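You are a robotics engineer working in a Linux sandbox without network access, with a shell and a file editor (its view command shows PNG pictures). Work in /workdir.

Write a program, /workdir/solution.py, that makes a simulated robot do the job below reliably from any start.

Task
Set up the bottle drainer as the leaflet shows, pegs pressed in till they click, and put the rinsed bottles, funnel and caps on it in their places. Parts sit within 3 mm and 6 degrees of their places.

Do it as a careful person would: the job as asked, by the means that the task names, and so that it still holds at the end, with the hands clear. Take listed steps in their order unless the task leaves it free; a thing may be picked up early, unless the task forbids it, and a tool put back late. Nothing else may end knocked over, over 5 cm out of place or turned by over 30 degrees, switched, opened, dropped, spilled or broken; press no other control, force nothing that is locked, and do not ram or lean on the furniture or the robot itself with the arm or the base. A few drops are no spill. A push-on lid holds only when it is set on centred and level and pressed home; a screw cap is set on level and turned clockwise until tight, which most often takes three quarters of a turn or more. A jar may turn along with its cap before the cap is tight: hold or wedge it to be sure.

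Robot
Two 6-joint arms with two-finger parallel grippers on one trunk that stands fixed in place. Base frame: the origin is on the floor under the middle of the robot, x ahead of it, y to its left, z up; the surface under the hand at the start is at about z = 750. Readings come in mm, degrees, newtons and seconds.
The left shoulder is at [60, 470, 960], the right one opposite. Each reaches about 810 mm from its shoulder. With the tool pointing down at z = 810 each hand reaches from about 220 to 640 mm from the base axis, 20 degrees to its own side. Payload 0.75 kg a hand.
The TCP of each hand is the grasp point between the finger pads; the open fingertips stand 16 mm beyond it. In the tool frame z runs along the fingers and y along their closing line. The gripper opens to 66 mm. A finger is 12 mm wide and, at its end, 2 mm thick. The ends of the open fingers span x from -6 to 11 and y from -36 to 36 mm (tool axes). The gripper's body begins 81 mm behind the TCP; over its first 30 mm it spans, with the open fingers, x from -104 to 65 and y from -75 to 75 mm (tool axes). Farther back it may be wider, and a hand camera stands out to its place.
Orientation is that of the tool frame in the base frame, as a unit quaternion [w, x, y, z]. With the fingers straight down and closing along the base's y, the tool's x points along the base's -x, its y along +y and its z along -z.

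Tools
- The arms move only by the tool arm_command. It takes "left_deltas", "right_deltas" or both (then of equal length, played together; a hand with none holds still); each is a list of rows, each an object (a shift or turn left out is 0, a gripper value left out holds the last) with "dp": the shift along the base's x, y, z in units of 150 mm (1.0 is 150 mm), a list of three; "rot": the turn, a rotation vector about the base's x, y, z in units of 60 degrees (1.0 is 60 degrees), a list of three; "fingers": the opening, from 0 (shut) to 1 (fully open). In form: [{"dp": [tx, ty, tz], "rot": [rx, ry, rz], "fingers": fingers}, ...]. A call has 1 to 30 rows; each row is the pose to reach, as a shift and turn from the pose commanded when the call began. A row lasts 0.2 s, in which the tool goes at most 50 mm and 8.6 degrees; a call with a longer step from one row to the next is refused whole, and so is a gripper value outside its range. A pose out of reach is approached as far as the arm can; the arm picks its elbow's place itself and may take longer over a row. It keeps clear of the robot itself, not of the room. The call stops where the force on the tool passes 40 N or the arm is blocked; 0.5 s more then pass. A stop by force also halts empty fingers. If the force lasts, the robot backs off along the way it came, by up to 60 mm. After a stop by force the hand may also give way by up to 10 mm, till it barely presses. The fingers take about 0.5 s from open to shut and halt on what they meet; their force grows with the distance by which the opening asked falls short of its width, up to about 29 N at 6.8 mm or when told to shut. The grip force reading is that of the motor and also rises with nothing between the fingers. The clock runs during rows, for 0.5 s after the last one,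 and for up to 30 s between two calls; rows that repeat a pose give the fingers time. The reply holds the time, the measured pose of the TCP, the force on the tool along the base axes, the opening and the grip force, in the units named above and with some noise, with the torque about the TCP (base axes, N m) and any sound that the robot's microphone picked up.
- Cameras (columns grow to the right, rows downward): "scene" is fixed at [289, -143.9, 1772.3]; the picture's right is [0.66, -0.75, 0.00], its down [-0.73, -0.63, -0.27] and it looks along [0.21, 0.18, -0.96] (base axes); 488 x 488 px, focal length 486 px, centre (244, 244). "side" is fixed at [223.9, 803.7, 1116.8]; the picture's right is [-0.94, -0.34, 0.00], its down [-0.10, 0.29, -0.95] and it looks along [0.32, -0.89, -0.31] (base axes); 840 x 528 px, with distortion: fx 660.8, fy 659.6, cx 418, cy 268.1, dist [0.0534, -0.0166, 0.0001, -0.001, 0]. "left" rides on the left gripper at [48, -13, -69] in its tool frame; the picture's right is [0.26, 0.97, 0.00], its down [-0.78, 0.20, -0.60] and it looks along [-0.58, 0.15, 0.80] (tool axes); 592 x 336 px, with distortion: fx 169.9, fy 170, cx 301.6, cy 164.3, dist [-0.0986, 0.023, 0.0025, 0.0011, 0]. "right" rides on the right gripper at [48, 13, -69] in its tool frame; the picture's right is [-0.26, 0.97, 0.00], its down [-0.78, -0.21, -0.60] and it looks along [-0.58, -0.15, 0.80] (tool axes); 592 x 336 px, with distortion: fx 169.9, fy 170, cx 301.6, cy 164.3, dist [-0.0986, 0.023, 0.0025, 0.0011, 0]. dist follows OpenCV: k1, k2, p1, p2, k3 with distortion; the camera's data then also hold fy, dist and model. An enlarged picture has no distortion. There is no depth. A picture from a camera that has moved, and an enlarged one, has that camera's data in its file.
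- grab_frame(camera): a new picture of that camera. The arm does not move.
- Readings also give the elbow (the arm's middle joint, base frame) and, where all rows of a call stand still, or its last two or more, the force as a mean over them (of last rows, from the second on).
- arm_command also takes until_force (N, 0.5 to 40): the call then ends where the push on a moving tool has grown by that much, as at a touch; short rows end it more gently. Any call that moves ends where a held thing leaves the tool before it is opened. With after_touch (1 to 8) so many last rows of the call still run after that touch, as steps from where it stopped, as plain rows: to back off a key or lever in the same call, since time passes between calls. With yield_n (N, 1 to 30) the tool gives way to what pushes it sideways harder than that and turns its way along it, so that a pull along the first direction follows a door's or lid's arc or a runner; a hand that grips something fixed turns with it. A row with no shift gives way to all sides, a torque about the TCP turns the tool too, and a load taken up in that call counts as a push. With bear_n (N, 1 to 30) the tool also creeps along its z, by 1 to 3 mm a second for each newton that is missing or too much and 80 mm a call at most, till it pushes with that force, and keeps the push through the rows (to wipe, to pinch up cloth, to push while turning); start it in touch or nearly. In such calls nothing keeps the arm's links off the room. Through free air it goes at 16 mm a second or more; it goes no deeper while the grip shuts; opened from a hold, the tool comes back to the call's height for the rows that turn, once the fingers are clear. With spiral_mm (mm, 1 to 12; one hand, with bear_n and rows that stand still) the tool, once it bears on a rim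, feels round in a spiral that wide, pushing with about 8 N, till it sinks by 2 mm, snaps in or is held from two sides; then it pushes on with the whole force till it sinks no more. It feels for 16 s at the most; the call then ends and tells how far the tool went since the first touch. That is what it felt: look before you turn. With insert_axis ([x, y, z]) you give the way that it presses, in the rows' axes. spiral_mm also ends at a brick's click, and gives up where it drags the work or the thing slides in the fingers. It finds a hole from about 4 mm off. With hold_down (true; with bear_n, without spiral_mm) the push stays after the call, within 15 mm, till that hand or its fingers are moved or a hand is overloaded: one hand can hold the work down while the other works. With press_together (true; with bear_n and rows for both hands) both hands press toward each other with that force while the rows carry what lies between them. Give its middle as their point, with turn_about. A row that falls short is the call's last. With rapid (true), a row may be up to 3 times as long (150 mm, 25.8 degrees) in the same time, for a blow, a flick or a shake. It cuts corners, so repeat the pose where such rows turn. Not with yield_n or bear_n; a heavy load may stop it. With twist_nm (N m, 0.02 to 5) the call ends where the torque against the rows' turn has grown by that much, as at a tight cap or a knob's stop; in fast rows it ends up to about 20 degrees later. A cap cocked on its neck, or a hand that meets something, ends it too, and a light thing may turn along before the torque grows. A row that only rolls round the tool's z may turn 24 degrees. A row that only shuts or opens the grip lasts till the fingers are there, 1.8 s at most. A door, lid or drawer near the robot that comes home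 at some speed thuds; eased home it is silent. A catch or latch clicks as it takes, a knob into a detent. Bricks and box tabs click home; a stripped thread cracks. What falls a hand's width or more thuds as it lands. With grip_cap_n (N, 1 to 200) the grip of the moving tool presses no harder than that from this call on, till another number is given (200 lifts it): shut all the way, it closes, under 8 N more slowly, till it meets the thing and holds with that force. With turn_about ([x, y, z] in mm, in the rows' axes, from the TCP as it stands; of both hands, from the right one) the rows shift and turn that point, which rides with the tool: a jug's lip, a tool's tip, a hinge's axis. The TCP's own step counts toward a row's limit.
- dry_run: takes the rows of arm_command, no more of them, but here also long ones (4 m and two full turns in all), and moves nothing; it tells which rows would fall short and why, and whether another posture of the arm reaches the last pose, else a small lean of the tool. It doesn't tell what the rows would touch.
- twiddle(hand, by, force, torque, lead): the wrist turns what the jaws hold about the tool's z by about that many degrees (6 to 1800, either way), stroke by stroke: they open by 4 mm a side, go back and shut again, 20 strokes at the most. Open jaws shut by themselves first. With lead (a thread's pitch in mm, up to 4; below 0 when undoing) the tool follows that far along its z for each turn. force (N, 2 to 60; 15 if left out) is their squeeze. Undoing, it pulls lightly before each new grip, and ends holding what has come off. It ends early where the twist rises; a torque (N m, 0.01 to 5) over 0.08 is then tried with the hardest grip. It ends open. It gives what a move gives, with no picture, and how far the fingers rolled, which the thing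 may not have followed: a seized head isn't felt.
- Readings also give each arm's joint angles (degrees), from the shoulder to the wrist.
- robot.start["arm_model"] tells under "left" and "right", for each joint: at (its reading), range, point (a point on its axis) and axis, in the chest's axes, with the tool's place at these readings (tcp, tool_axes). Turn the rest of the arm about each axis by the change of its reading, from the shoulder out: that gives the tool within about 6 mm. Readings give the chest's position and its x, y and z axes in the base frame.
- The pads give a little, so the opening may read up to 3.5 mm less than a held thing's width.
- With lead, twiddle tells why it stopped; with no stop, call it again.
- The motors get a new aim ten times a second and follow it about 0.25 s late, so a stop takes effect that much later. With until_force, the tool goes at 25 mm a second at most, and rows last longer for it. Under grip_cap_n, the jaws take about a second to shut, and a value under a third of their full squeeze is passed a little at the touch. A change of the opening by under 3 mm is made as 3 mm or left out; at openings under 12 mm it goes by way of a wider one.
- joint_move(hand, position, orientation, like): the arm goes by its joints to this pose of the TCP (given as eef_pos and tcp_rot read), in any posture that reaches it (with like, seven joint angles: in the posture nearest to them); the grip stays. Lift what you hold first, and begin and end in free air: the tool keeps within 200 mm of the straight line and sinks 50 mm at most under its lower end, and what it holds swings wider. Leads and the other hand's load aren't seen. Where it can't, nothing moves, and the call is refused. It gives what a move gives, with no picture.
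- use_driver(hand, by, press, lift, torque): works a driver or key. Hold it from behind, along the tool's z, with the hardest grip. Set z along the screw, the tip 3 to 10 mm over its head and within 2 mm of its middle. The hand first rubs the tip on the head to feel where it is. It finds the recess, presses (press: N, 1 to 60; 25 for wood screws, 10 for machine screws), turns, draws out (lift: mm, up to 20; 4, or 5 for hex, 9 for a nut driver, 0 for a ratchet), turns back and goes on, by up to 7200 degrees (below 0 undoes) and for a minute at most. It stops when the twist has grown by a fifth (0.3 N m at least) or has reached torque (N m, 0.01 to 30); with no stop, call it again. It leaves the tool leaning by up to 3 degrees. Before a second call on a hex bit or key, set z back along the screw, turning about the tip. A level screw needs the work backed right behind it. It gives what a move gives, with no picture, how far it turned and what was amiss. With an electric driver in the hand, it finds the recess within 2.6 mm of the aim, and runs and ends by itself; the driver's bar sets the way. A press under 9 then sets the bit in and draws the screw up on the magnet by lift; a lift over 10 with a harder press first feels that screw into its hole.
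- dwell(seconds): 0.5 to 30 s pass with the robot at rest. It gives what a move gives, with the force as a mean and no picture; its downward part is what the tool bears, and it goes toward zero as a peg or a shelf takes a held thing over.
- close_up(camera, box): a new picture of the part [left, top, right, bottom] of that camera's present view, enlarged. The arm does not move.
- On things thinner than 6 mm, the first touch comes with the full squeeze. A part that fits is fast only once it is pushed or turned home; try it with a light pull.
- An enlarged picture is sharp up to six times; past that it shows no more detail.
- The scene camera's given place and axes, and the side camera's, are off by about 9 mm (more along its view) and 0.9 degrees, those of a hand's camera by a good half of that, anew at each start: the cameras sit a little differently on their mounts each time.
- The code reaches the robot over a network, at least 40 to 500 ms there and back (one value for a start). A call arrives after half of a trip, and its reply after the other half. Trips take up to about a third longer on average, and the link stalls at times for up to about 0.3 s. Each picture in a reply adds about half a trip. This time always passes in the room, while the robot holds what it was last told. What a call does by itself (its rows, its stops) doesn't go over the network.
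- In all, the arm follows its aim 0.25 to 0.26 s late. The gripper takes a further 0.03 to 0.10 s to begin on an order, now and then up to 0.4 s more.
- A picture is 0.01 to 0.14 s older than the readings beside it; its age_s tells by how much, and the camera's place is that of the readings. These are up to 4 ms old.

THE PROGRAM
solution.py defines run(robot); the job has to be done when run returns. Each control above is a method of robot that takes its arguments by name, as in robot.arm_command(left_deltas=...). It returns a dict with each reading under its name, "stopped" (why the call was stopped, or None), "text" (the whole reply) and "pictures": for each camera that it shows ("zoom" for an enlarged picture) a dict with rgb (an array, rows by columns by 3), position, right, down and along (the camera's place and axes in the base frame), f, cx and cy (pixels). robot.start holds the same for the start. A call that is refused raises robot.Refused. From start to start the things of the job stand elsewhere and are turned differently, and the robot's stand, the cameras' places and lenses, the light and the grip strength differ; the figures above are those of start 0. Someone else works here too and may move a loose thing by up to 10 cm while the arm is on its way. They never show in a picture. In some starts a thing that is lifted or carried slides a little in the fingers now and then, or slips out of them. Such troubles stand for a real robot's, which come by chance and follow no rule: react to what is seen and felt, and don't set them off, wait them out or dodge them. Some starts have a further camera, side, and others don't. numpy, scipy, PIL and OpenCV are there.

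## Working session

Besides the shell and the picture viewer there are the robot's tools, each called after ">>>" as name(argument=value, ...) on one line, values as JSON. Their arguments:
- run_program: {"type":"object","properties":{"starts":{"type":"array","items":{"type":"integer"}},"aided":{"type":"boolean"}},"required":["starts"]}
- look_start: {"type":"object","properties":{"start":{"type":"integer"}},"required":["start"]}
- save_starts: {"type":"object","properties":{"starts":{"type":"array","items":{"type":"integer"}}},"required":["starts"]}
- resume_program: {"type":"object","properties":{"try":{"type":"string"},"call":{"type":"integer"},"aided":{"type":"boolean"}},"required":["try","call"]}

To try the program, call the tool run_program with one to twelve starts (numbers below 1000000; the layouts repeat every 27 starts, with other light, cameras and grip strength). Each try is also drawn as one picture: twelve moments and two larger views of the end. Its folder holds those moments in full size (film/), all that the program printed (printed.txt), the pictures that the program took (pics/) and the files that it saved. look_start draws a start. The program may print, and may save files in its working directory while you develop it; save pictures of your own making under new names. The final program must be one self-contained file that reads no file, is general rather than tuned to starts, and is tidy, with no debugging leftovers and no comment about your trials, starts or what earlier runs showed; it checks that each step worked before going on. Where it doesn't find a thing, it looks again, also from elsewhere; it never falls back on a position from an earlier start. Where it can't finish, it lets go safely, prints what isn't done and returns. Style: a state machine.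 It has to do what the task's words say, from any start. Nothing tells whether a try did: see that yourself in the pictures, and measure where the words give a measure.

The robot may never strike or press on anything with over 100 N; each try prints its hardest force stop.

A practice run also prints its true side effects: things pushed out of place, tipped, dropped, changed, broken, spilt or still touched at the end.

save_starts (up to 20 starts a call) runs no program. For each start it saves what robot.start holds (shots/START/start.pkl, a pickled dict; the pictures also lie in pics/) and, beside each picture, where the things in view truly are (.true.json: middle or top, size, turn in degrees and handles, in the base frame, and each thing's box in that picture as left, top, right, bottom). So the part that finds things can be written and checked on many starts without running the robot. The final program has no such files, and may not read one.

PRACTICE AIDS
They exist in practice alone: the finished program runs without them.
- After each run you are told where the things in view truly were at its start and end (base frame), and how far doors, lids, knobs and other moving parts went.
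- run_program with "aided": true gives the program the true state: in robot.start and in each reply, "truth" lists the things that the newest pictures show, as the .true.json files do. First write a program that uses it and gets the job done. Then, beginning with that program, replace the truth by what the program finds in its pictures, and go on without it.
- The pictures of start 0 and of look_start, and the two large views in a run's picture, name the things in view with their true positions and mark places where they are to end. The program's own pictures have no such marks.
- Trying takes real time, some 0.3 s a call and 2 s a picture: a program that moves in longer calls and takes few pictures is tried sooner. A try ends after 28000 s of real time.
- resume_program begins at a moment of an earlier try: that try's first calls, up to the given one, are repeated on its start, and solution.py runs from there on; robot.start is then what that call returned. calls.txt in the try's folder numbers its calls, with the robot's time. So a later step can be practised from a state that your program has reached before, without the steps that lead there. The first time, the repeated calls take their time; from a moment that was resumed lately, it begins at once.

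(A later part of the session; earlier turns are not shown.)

```bash
cd /workdir; cat dev/hooks.py dev/build.py dev/all.py dev/sim.py dev/logv.py dev/util.py
```

```text
# ---- development hooks
import pickle,time,traceback,os
np.set_printoptions(precision=2,suppress=True,linewidth=200)
class G: fits=[]; views=[]; calls=[]; job=None; t=0; n=0; truth={}; resume=None; lines=[]; summary=[]; most=8; loud=False
class Spy:
    def __init__(s,r): s.r=r; s.start=r.start; s.Refused=r.Refused
    def __getattr__(s,name):
        def call(**kw):
            G.n+=1; r=getattr(s.r,name)(**kw); G.t=r.get('time',G.t)
            if r.get('truth'): G.truth=r['truth']
            if name in('arm_command','joint_move'):
                extra=[l for l in r['text'].split('\n') if not l.startswith(('left','right','time','chest'))]
                if any(extra): say('  reply:',' | '.join(extra))
            else: G.pic=r.get('pictures')
            return r
        return call
def say(*a):
    G.lines.append('[%d %.0f] '%(G.n,G.t)+' '.join(map(str,a)))
    if G.loud or os.environ.get('LOUD'): print(G.lines[-1],flush=True)
_look=Eyes.look
def look(s,camera,*a,**k):
    v=_look(s,camera,*a,**k); v.id=len(G.views)
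    G.views.append(dict(n=G.n,camera=camera,jpg=cv2.imencode('.png',v.raw)[1],lens=v.lens,q={h:x.q.copy() for h,x in s.arms.items()},opening={h:x.opening for h,x in s.arms.items()},truth=G.truth,pose=v.pose.copy()))
    return v
Eyes.look=look
_fit=Fit.__init__
def fit(s,views,shape,colour,guess,spread,about=None,reach=6.,**k):
    _fit(s,views,shape,colour,guess,spread,about,reach,**k)
    name=[k for k,v in globals().items() if v is shape][0]
    G.fits.append(dict(n=G.n,views=[(v.id,v.pose.copy(),cv2.imencode('.png',v.hidden)[1],G.job.eyes.white[v.camera].copy()) for v in views],shape=name,colour=colour,guess=guess,spread=spread,about=about,reach=reach,pose=s.pose,support=s.support,seen=s.seen))
    say('    fit#%d'%(len(G.fits)-1),name,colour,[v.camera for v in views],'sup %.2f/%d'%(s.support,s.seen),s.step)
Fit.__init__=fit
_send=Arm.send
def send(s,path,opening=None,**k):
    a0=s.aim.copy(); _send(s,path,opening,**k)
    G.calls.append(dict(n=G.n,t=G.t,h=s.name,path=np.array(path),a0=a0,aim=s.aim.copy(),q=s.q.copy(),way=s.way.copy(),trim=s.trim.copy(),opening=s.opening,held=s.held and s.held.name,F=s.reply[s.name+'_ft_force'],M=s.reply[s.name+'_wrist_torque'],who=traceback.extract_stack()[-2].name))
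Arm.send=send
_settle=Arm.settle
def settle(s,tool,*a,**k):
    n=G.n; _settle(s,tool,*a,**k); say('    settle',s.name,G.n-n,'err',change(tool,s.tool()),'q',s.q.round(0))
Arm.settle=settle
def state_of(j):
    mv=j.move and (j.move.cost,j.move.arm.name,j.move.grip,j.move.drop)
    return dict(arms={a.name:{k:getattr(a,k) for k in('errors','mount','aim','way','trim','grip')}|{'held':a.held and a.held.name} for a in j.arms},
      deck=j.room.deck,centre=j.room.centre,solids={k:[(s.pose,s.half,s.radius) for s in getattr(j.room,k)] for k in('furniture','trays')},
      things={t.name:(t.pose,t.seat,t.home,t.slot,t.done,t.tries) for t in j.room.things},scene=j.eyes.scene,white=dict(j.eyes.white),thing=j.thing and j.thing.name,move=mv,
      extra={k:v for k,v in vars(j).items() if isinstance(v,(np.ndarray,float,int))})
def restore(j,st):
    for a in j.arms:
        d=dict(st['arms'][a.name]); h=d.pop('held'); vars(a).update(d); a.held=h and thing(h)
    j.room.deck=st['deck']; j.room.centre=st['centre']; j.eyes.scene=st['scene']; j.eyes.white=st['white']; vars(j).update(st['extra'])
    for k,v in st['solids'].items(): setattr(j.room,k,[Solid(*s) for s in v])
    for t in j.room.things: t.pose,t.seat,t.home,t.slot,t.done,t.tries=st['things'][t.name]
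    j.thing=st['thing'] and thing(st['thing']); m=st['move']; j.move=m and Move(m[0],getattr(j,m[1]),m[2],m[3])
STATES={}
def mark(name):
    STATES[G.n]=pickle.loads(pickle.dumps(dict(state_of(G.job),state=name)))
def dump(): pickle.dump(dict(views=G.views,fits=G.fits,calls=G.calls,states=STATES),open('log.pkl','wb'))
def thing(name): return [t for t in G.job.room.things if t.name==name][0]
def desc(g):
    z=g[:3,Z]; p=at(g@shift(1.5,0,6)); return 'h%.0f tilt%.0f head%.0f roll%d'%(p[Z],np.degrees(np.arccos(-z[Z])),np.degrees(np.arctan2(z[Y],z[X])),0 if g[Z,X]<=0 else 180)
def machine(j,stop=None):
    state=getattr(j,G.resume[1]['state']) if G.resume else j.start
    while state:
        name=state.__name__; mark(name)
        if stop and stop(j,name): break
        if name!='choose': say('==',name,j.thing and j.thing.name,j.move and name not in('fetch','survey') and j.move.arm.name+' '+desc(j.move.grip) or '','cpu %.0f'%time.process_time())
        try: state=state()
        except (Trouble,j.left.robot.Refused) as trouble:
            say('TROUBLE',name,j.thing and j.thing.name,trouble); G.summary.append(f'{G.n} {name} {j.thing and j.thing.name}: {trouble}')
            state=j.recover if j.troubles<G.most else None
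        if name=='check' and j.thing.seat is not None:
            say('  seat',untwist(inv(j.thing.place)@j.thing.seat),'miss',np.array(j.thing.miss()))
            if not j.thing.done: G.summary.append(f'{G.n} redo {j.thing.name} {np.array(j.thing.miss())}')
        if name=='survey': say('  found',' '.join(t.name+str(carry(t.pose,[t.shape.middle])[0].round().astype(int)) if t.pose is not None else t.name+'?' for t in j.room.things if t.seat is None and t.slot is None))
        if name=='calibrate': say('  errors',j.right.errors,j.left.errors,'deck',at(j.room.deck),yaw(j.room.deck))
def dev(body):
    def run(robot):
        spy=Spy(robot)
        if G.resume:
            G.n=G.resume[0]; spy.start=dict(spy.dwell(seconds=.5)); spy.start['pictures']={c:spy.grab_frame(camera=c)['pictures'][c] for c in('scene','left','right')}
        G.job=Job(spy)
        if G.resume: restore(G.job,G.resume[1])
        try: body(G.job)
        except Exception: traceback.print_exc(file=__import__('sys').stdout); G.summary.append(traceback.format_exc()[-400:])
        finally:
            dump(); open('trace.txt','w').write('\n'.join(G.lines)+'\n')
            print('SUMMARY done %d/18;'%sum(t.done for t in G.job.room.things),' | '.join(G.summary)[:1500])
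    return run
_measure=Job.measure
def measure(j):
    r=_measure(j); a=j.move.arm; say('  measure slide %.1f'%r,'offset',j.offset(),'turn',change(j.over_place(0),a.tool())[3:]); return r
Job.measure=measure
_steer=Arm.steer
def steer(s,tool,*a,**k): _steer(s,tool,*a,**k); say('    steer',s.name,'err',change(tool,s.tool()))
Arm.steer=steer
_push=Arm.push
def push(s,aims,point,forces): _push(s,aims,point,forces); say('    push',forces[-1],'offset',G.job.offset(),'F',s.reply[s.name+'_ft_force'])
Arm.push=push
_fingers=Arm.fingers
def fingers(s,opening,*a,**k):
    _fingers(s,opening,*a,**k)
    if opening==0: say('    gripped',s.name,s.opening,'N',s.reply[s.name+'_finger_force'])
Arm.fingers=fingers
"""python build.py [dev files...] [@RUN:CALL]  -> solution.py"""
import sys,glob,pickle,base64,zlib
src=''.join(open(f).read() for f in sorted(glob.glob('/workdir/src/[a-z]_*.py')))
for f in sys.argv[1:]:
    if f[0]=='@':
        run,call=f[1:].split(':'); L=pickle.load(open(glob.glob(f'/workdir/runs/{run}*')[0]+'/log.pkl','rb'))
        src+=f'\nG.resume=({int(call)},pickle.loads(__import__("zlib").decompress(__import__("base64").b64decode({base64.b64encode(zlib.compress(pickle.dumps(L["states"][int(call)])))!r}))))\n'
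    else: src+='\n\n'+open('/workdir/dev/'+f).read()
open('/workdir/solution.py','w').write(src.rstrip()+'\n'); compile(src,'solution.py','exec'); print(len(src.splitlines()),'lines')
run=dev(machine)
"""Kinematic stand-in for the simulator, for logic tests: python sim.py START (runs ../solution.py)"""
import sys,os,pickle,numpy as np,cv2,time
sys.path.insert(0,'/workdir/dev')
from fake import *
COL=dict(teal=(.25,.6,.61),green=(.33,.56,.29),orange=(.9,.5,.25),pink=(.85,.53,.62),purple=(.51,.37,.65),yellow=(.9,.75,.25),red=(.5,.17,.15),white=(1,1,1),grey=(.5,.5,.52))
class Refused(Exception): pass
class Sim:
    Refused=Refused
    def __init__(s,start,events=()):
        st=load(start); s.start=st; s.rng=np.random.default_rng(start); s.room=Room(leaflet()); tr=truth(start)
        for k in range(27,2000000,27):
            if len(tr)>=16: break
        fill(s.room,tr); s.t=0; s.n=0; s.events=dict(events)
        f=[t for t in s.room.things if t.name=='funnel'][0].pose
        for t in s.room.things:
            if t.pose is None:
                off={'pink':(-8,149,17),'green':(-8,74,17),'yellow':(-163,149,15.5),'orange':(-163,74,15.5),'purple':(-163,-1,15.5)}.get(t.colour)
                rail=s.room.things[3].pose
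                t.pose=f@shift(*off)@spin(Y,-90)@shift(0,0,-t.shape.top/2) if off else max([rail@shift(-66,y,0) for y in(96,48,0,-48,-96)],key=lambda p:min([norm(at(p)-at(o.pose)) for o in s.room.things if o.shape is CAP and o.pose is not None]+[99]))
        s.tray=level(s.room.things[3].pose,TRAY_RIM)@shift(-7,0,0); s.dark=level(f,TRAY_RIM)@shift(-78,75,0); s.holder=level(s.room.things[3].pose,770)@shift(62,0,0)
        s.arms={h:Arm(s,h) for h in('left','right')}
        for a in s.arms.values(): a.errors=s.rng.normal(size=15)*ARM_FREEDOM*.6; a.cmd=a.shoulder@links(a.q)[-1]
        s.scene=camera_pose(st['pictures']['scene'])@twist(s.rng.normal(size=6)*[4,4,7,.5,.5,.5]); s.clicked=set(); s.deckgrip=None
    def reply(s,stopped=None,text=''):
        r=dict(stopped=stopped,time=s.t,text=text)
        for h,a in s.arms.items():
            T=a.shoulder@links(a.q)[-1]
            r.update({h+'_eef_pos':list(at(T)+s.rng.normal(size=3)*.1),h+'_tcp_rot':list(np.roll(Rotation.from_matrix(T[:3,:3]).as_quat(),1).round(3)),h+'_opening':a.opening,h+'_joint angles':list(np.insert(a.q*[-a.side,1,1,-a.side,1,-a.side],2,0).round(1)),h+'_ft_force':[0,0,0],h+'_wrist_torque':[0,0,0],h+'_finger_force':0})
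        return r
    def step(s,a,T,fingers):
        qc=angles(inv(a.shoulder)@T); text=''
        if not np.isfinite(qc).all(): print('SIM out of reach',a.name); return ''
        mid=qc+sag(a.q); q=np.clip(a.q,mid-DEAD_BAND*.9,mid+DEAD_BAND*.9); t=a.held
        if t and t.shape.kind in('peg','rail'):
            rel=lambda q: at(inv(s.room.deck@t.place)@a.tool(q)@a.grip)
            if norm(rel(a.q)[:2])<6 and rel(q)[Z]<0:
                deep=-rel(q)[Z]; q=a.q+(q-a.q)*0; q=a.joints(shift(0,0,-rel(a.q)[Z]+.01)@a.tool())
                if deep>14 and t.name not in s.clicked: s.clicked.add(t.name); text='heard: snap'; print('SIM click',t.name,rel(q))
        a.q=q
        if s.deckgrip and s.deckgrip[0] is a: s.room.deck=level(a.tool()@s.deckgrip[1],DECK)
        if t: t.pose=a.tool()@a.grip
        if fingers is not None:
            want=fingers*OPEN
            if (t and want>t.shape.width):
                a.held=None
                if not any(b.held is t for b in s.arms.values()): s.land(t)
            if s.deckgrip and s.deckgrip[0] is a and want>10: s.deckgrip=None
            if not a.held and want<a.opening:
                for o in s.room.things:
                    p=at(inv(s.room.pose(o))@a.tool()@shift(1.5,0,6))
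                    if norm(p[:2])<7 and 0<p[Z]<o.shape.top+2 and want<o.shape.width<a.opening+1:
                        o.pose,o.seat=s.room.pose(o),None; a.held,a.grip=o,inv(a.tool())@o.pose; print('SIM grasp',o.name,p)
                p=at(inv(s.room.deck)@a.tool()@shift(1.5,0,12))
                if abs(p[X]+93)<6 and p[Z]<5 and want<10: s.deckgrip=(a,inv(a.tool())@s.room.deck)
            a.opening=a.held.shape.width-1.5 if a.held else 9 if s.deckgrip and s.deckgrip[0] is a else want
        g=clearances(s.room.solids(*[b.held for b in s.arms.values()]),a.balls(load=False,opening=a.opening+3)).min()
        o=gap_between(s.arms['left'].balls(load=False),s.arms['right'].balls(load=False))
        if (g<-1 and not s.deckgrip) or o<2: print('SIM COLLISION',a.name,s.n,round(g,1),round(o,1),at(a.tool()))
        return text
    def land(s,t):
        for o in s.room.things:
            rel=inv(s.room.deck@o.place)@t.pose
            if o.shape is t.shape and norm(at(rel)[:2])<6 and at(rel)[Z]<60 and rel[Z,Z]>.9:
                t.seat=o.place@level(rel,0); print('SIM set',t.name,at(rel),'yaw %.1f tilt %.1f'%(yaw(rel),np.degrees(np.arccos(rel[Z,Z])))); return
        c=carry(t.pose,[t.shape.middle])[0]; R=attitudes(t.shape,TABLE)[0] if t.shape.kind!='peg' else shift(0,0,TABLE+6.5)@spin(Z,40)@spin(Y,-90)
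        m=carry(R,[t.shape.middle])[0]; t.pose=shift(c[X]-m[X],c[Y]-m[Y],0)@R; print('SIM dropped',t.name,c)
    def arm_command(s,**k):
        h='left' if 'left_deltas' in k else 'right'; a=s.arms[h]; rows=k[h+'_deltas']; C=last=a.cmd; text=''; s.n+=1
        assert 1<=len(rows)<=30
        for r in rows:
            T=moved(C,np.r_[np.array(r['dp'])*150,np.array(r['rot'])*60]); d=change(last,T); last=T
            assert norm(d[:3])<=50 and norm(d[3:])<=8.6,d
            text+=s.step(a,T,r.get('fingers')); s.t+=.2
        a.cmd=T; s.t+=.8
        if s.n in s.events: s.events[s.n](s)
        return s.reply(text=text)
    def joint_move(s,hand,position,orientation,like):
        a=s.arms[hand]; T=shift(position); T[:3,:3]=Rotation.from_quat(np.roll(orientation,-1)).as_matrix(); a.cmd=T; s.step(a,T,None); s.t+=2.5; return s.reply()
    def render(s,cam,box):
        p={k:v for k,v in s.start['pictures'][cam].items() if k not in('dist','rgb')}; H,W=s.start['pictures'][cam]['rgb'].shape[:2]
        if box is not None:
            assert box[0]>=0 and box[1]>=0 and box[2]<=W and box[3]<=H,box
            z=W/(box[2]-box[0]); p.update(f=p['f']*z,fy=p['f']*z,cx=(p['cx']-box[0])*z,cy=(p['cy']-box[1])*z)
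        big=dict(p,f=p['f']*2,fy=p.get('fy',p['f'])*2,cx=p['cx']*2,cy=p['cy']*2,rgb=np.zeros((2*H,2*W,3),np.uint8))
        v=View(big,s.scene if cam=='scene' else s.arms[cam].camera(),1); im=v.raw; im[:]=np.array([.65,.44,.19])*210
        def hull(P,c):
            u,d=v.project(P)
            if (d>12).sum()>2: cv2.fillConvexPoly(im,cv2.convexHull(np.round(u[d>12]*16).astype(np.int32)),tuple(np.array(c)*210.),shift=4)
        D=s.room.deck; hull(carry(s.tray,PARTS_TRAY.corners),(.35,.48,.73)); hull(carry(s.dark,BOTTLE_TRAY.corners),(.25,.25,.26)); hull(carry(s.holder,HOLDER.corners),(.25,.25,.26))
        hull(carry(D,np.r_[DRAINER.corners,DRAINER.corners-[0,0,25]]),(.5,.44,.4)); hull(carry(D,DRAINER.corners),(1,1,1)); a=np.arange(48)*np.pi/24; ring=np.c_[np.cos(a),np.sin(a),0*a]
        for h in HOLES:
            for r,c in((10.2,.45),(8,1),(4.4,.3)): hull(carry(D,h+r*ring),(c,)*3)
        for y in np.outer([1,-1],[27.8,41,54.2]).ravel(): hull(carry(D,grid(np.linspace(-39,87,20),[y-2,y+2],[0])),(.68,)*3)
        items=[(carry(s.room.pose(t),pc.corners),COL[t.colour] if t.shape is not CAP or cam=='scene' else(.8,.8,.8),t.shape is RAIL) for t in s.room.things for pc in t.shape.pieces]
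        sph=grid([-1,0,1],[-1,0,1],[-1,0,1]); sph=sph[norm(sph)>0]; sph/=norm(sph)[:,None]
        items+=[(b[:3]+b[3]*sph,(.2,.2,.2),False) for x in s.arms.values() for b in x.balls(load=False) if norm(b[:3]-at(v.pose))>b[3]+25]
        for P,c,low in sorted(items,key=lambda i:-norm(i[0].mean(0)-at(v.pose))-150*i[2]): hull(P,c)
        p['rgb']=np.clip(cv2.GaussianBlur(cv2.resize(im,(W,H),interpolation=cv2.INTER_AREA),(0,0),.7)+s.rng.normal(size=(H,W,3))*2,0,255).astype(np.uint8); s.t+=.4; s.n+=1
        return p
    def grab_frame(s,camera): return dict(pictures={camera:s.render(camera,None)})
    def close_up(s,camera,box): return dict(pictures={'zoom':s.render(camera,box)})
if __name__=='__main__':
    import importlib.util
    os.makedirs('/tmp/simrun',exist_ok=True); os.chdir('/tmp/simrun')
    spec=importlib.util.spec_from_file_location('solution','/workdir/solution.py'); m=importlib.util.module_from_spec(spec); spec.loader.exec_module(m)
    s=Sim(int(sys.argv[1])); t=time.time(); m.run(s)
    print('SIM end: time %.0f calls %d cpu %.0f; unplaced'%(s.t,s.n,time.time()-t),[t.name for t in s.room.things if t.seat is None])
    if '-e' in sys.argv:
        for a in s.arms.values(): print(a.name,a.errors)
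"""python logv.py RUN f82 f85 v30 ... : draws fits (f) or plain views (v) of a run's log into v/log.png"""
from lib import *
def getlog(run):
    d=glob.glob(f'/workdir/runs/{run}*')[0] if not os.path.isdir(run) else run
    return pickle.load(open(d+'/log.pkl','rb'))
def mkview(L,i,pose=None,hidden=None,white=(212,212,192)):
    d=L['views'][i]; v=View.__new__(View); v.raw=cv2.imdecode(d['jpg'],1); v.lens=d['lens']; v.pose=d['pose'] if pose is None else pose
    v.rgb=(v.raw/np.asarray(white)).astype(np.float32); v.size=np.array(v.raw.shape[1::-1]); v.camera=d['camera']
    v.hidden=np.zeros(v.raw.shape[:2],np.uint8) if hidden is None else cv2.imdecode(hidden,0); return v
def fitviews(L,k): return [mkview(L,*x) for x in L['fits'][k]['views']]
def crop(im,v,shape,pose,scale,m=25):
    u,d=v.project(carry(pose,shape.corners)); u=u[d>12]*scale
    if not len(u): return im
    lo=np.clip(u.min(0)-m*scale,0,np.array(im.shape[1::-1])-20).astype(int); hi=np.maximum(np.clip(u.max(0)+m*scale,0,im.shape[1::-1]).astype(int),lo+20); return im[lo[1]:hi[1],lo[0]:hi[0]]
def fitsize(im,W=640,H=480):
    s=min(W/im.shape[1],H/im.shape[0]); return cv2.resize(im,None,fx=s,fy=s,interpolation=cv2.INTER_AREA if s<1 else cv2.INTER_CUBIC)
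def dots(im,v,shape,pose,scale,col):
    P,n=outline(v,shape,pose,True)
    if len(P):
        for u in (v.project(carry(pose,P))[0]+.5)*scale-.5: cv2.circle(im,(int(round(u[0])),int(round(u[1]))),0 if scale<2 else 1,col,-1)
def show(v,shape,poses,label='',whole=False,W=640,H=480):
    u,d=v.project(carry(poses[0][0],shape.corners)); u=np.clip(u[d>12],0,v.size)
    ext=v.size if whole or not len(u) else np.minimum(np.ptp(u,axis=0)+50,v.size); s=min(W/ext[0],H/ext[1],4)
    im=draw(v,[],s)
    for p,c in poses: dots(im,v,shape,p,s,c)
    if not whole: im=crop(im,v,shape,poses[0][0],s)
    im=np.ascontiguousarray(im[:H,:W]); cv2.putText(im,label,(3,14),0,.5,(255,255,0),1); return im
if __name__=='__main__':
    L=getlog(sys.argv[1]); ims=[]; args=[a for a in sys.argv[2:] if a[0]!='-']; n=2 if len(args)<=3 else 3; W,H=(640,440) if n==2 else (500,380)
    for a in args:
        k=int(a[1:])
        if a[0] in 'fF':
            f=L['fits'][k]; sh=globals()[f['shape']]
            for v in fitviews(L,k): ims.append(show(v,sh,[(f['pose'],(255,0,0))]+([(f['guess'],(0,0,255))] if '-g' in sys.argv else []),f'{a} {v.camera} {f["support"]:.2f}',a[0]=='F',W,H))
        else:
            v=mkview(L,k); im=fitsize(draw(v,[]),W,H); cv2.putText(im,f'{a} n{L["views"][k]["n"]} {v.camera}',(3,14),0,.5,(255,255,0),1); ims.append(im)
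    save('/workdir/v/log.png',tile(ims,min(n,len(ims)))); print(len(L['views']),'views',len(L['fits']),'fits')
import pickle, json, numpy as np, cv2, glob, os
def load(s): return pickle.load(open(f'/workdir/shots/{s}/start.pkl','rb'))
def truth(s):
    out=[]
    for f in sorted(glob.glob(f'/workdir/shots/{s}/pics/*.true.json')):
        for t in json.load(open(f))['things']:
            if not any(o['name']==t['name'] and o['centre']==t['centre'] for o in out): out.append(t)
    return out
def save(p,rgb): cv2.imwrite(p,cv2.cvtColor(np.ascontiguousarray(rgb),cv2.COLOR_RGB2BGR))
def tile(ims,n):
    h=max(i.shape[0] for i in ims); w=max(i.shape[1] for i in ims)
    rows=(len(ims)+n-1)//n
    o=np.zeros((rows*h,n*w,3),np.uint8)
    for k,i in enumerate(ims): o[k//n*h:k//n*h+i.shape[0],k%n*w:k%n*w+i.shape[1]]=i
    return o
def scatter(series,title='',W=480,H=230,xl=None,yl=None,lines=False):
    """series: list of (x,y,colour,filled)"""
    im=np.full((H,W,3),255,np.uint8); X=np.concatenate([s[0] for s in series]); Y=np.concatenate([s[1] for s in series])
    if not len(X): return im
    xl=xl or (X.min()-1e-3,X.max()+1e-3); yl=yl or (Y.min()-1e-3,Y.max()+1e-3)
    px=lambda x:int(40+(x-xl[0])/(xl[1]-xl[0])*(W-50)); py=lambda y:int(H-18-(y-yl[0])/(yl[1]-yl[0])*(H-34))
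    def ticks(l):
        s=10**np.floor(np.log10((l[1]-l[0])/3)); s*=[1,2,5][int(np.searchsorted([2,4.5],(l[1]-l[0])/3/s))]; return np.arange(np.ceil(l[0]/s)*s,l[1],s)
    for t in ticks(xl): cv2.line(im,(px(t),14),(px(t),H-18),(220,)*3); cv2.putText(im,'%g'%round(t,4),(px(t)-10,H-4),0,.38,(0,0,0))
    for t in ticks(yl): cv2.line(im,(40,py(t)),(W-10,py(t)),(220,)*3); cv2.putText(im,'%g'%round(t,4),(2,py(t)+4),0,.38,(0,0,0))
    for x,y,c,f in series:
        for a,b in zip(x,y): cv2.circle(im,(px(a),py(b)),2,c,-1 if f else 1)
        if lines: cv2.polylines(im,[np.array([(px(a),py(b)) for a,b in zip(x,y)],np.int32)],False,c)
    cv2.putText(im,title,(45,11),0,.42,(0,0,0)); return im
```

```bash
cd /workdir; ls runs | tail; ls runs/016_start13 runs/016_start13/film; cat dev/lib.py dev/an10.py dev/an9.py
```

```text
011_start13
012_start13
013_start13
014_start13
014_start7
015_start13
016_start13
016_start19
016_start7
017_start13
runs/016_start13:
calls.txt
film
film.png
log.pkl
pics
printed.txt
solution.py
trace.txt

runs/016_start13/film:
00_0s.png
01_32s.png
02_69s.png
03_97s.png
04_129s.png
05_167s.png
06_239s.png
07_303s.png
08_381s.png
09_478s.png
10_657s.png
11_766s.png
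import glob,pickle,time,sys,os,json
for f in sorted(glob.glob('/workdir/src/[a-z]_*.py')): exec(compile(open(f).read(),f,'exec'))
from util import load,truth,save,tile,scatter
np.set_printoptions(precision=2,suppress=True,linewidth=200)
def draw(view,items,scale=1,gamma=.7):
    im=(255*np.clip(view.rgb/1.1,0,1)**gamma).astype(np.uint8)
    im[view.hidden>0]=(im[view.hidden>0]*.7+[60,0,60]).astype(np.uint8)
    im=cv2.resize(im,None,fx=scale,fy=scale,interpolation=cv2.INTER_CUBIC)
    for shape,pose,col in items:
        P,n=outline(view,shape,pose,True)
        if not len(P): continue
        for u in (view.project(carry(pose,P))[0]+.5)*scale-.5: im[int(round(u[1])),int(round(u[0]))]=col
    return im
from logv import *
rows=[]
for run in sys.argv[1:]:
    L=getlog(run); last={}
    for c in L['calls']:
        p=np.r_[[c['a0']],c['path']]; h=c['h']
        if c['who'] in('follow','settle') and h in last:
            d=np.diff(p,axis=0); way=np.zeros(6); run_=np.zeros(6); 
            for j in range(6):
                x=d[:,j]; x=x[np.abs(x)>1e-6]
                if len(x):
                    s=np.sign(x[-1]); k=len(x)
                    while k>0 and np.sign(x[k-1])==s: k-=1
                    way[j]=s; run_[j]=abs(x[k:].sum())
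            hold=int((np.abs(d[::-1]).max(1)<1e-6).cumprod().sum())
            rows.append((run,h,c['n'],c['who'],c['q'],c['aim']-c['q']+sag(c['q']),way,run_,hold,c['q']-last[h],np.abs(d[len(d)-1-hold]) if hold<len(d) else np.zeros(6)))
        last[h]=c['q']
ims=[]
for j in range(6):
  for run in sys.argv[1:]:
    S=[]
    for h in('right','left'):
      for w,c in((1,(255,0,0)),(-1,(0,0,255))):
        R=[r for r in rows if r[0]==run and r[1]==h and r[8]>=1 and abs(r[9][j])>.1 and r[7][j]>[1,3,1.2,1.2,1.2,1.2][j] and r[6][j]==w]
        S.append(([r[4][j] for r in R],[r[5][j] for r in R],c,h=='right'))
    ims.append(scatter(S,f'{run} J{j+1}',yl=(-2.2,2.2) if j else (-1,1)))
save('/workdir/v/log.png',tile(ims,len(sys.argv)-1))
pickle.dump(rows,open('/tmp/rows.pkl','wb'))
from util import *; from geo import *
import collections
np.set_printoptions(precision=2,suppress=True,linewidth=200)
S=collections.defaultdict(list); Wh=collections.defaultdict(list)
for s in sorted(os.listdir('../shots'),key=int):
    st=load(s); tr=truth(s)
    for cn in('scene','right','left','side'):
        c=Cam(st['pictures'][cn]); rgb=c.rgb.astype(float)
        def px(P):
            Xc=ap(inv(c.T),P)
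            if (Xc[:,2]<30).any(): return None
            uv=np.round(c.proj(P)).astype(int)
            ok=(uv>=0).all(1)&(uv[:,0]<rgb.shape[1])&(uv[:,1]<rgb.shape[0])
            return rgb[uv[ok,1],uv[ok,0]] if ok.mean()>.8 else None
        d=[t for t in tr if t['name']=='bottle drainer']
        if not d: continue
        g=np.random.default_rng(0).uniform(-1,1,(400,3))
        w=px(np.array(d[0]['centre'])+g*[70,100,0]+[0,0,8])
        if w is None: continue
        w=w[w.min(1)>.85*np.percentile(w.min(1),90)]; w=np.median(w,0)
        if w.min()<90: continue
        Wh[cn].append(w)
        if cn in('scene','side'):
          for t in tr:
            n=t['name']; 
            if n=='bottle drainer' or 'peg' in n: continue
            p=px(np.array(t['centre'])+g*({'cap rail':[12,90,0],'rinsed cap':[6,6,0],'small funnel':[15,15,0]}.get(n,[45,20,0]))+[0,0,5])
            if p is None: continue
            p=p/w; hsv=cv2.cvtColor(p[None].astype(np.float32),cv2.COLOR_RGB2HSV)[0]
            if n!='rinsed cap': hsv=hsv[(hsv[:,1]>.25)&(hsv[:,2]>.3)]
            else: hsv=hsv[hsv[:,2]>.6]
            if len(hsv)>100: hsv[:,0]=(hsv[:,0]+60)%360-60; S[cn,n].append(np.median(hsv,0))
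          for n,off in(('table',[-130,0,-12]),):
            p=px(np.array(d[0]['centre'])+g*[20,80,0]+off)/w; hsv=cv2.cvtColor(p[None].astype(np.float32),cv2.COLOR_RGB2HSV)[0]; hsv=hsv[(hsv[:,1]>.25)&(hsv[:,2]>.3)]
            if len(hsv)>100: S[cn,n].append(np.median(hsv,0))
          r=[t for t in tr if t['name']=='cap rail']
          if r:
            p=px(np.array(r[0]['centre'])+g*[5,80,0]+[-35,0,-12])
            if p is not None:
              hsv=cv2.cvtColor((p/w)[None].astype(np.float32),cv2.COLOR_RGB2HSV)[0]; hsv=hsv[(hsv[:,1]>.25)&(hsv[:,2]>.2)]
              if len(hsv)>100: S[cn,'tray'].append(np.median(hsv,0))
for k in Wh: w=np.array(Wh[k]); print(k,len(w),np.percentile(w[:,1],[0,10,50,90,100]),np.percentile(w[:,0]/w[:,1],[0,50,100]),np.percentile(w[:,2]/w[:,1],[0,50,100]))
for k in sorted(S): v=np.array(S[k]); print(k,len(v),*[np.percentile(v[:,i],[3,50,97]) for i in range(3)])
```

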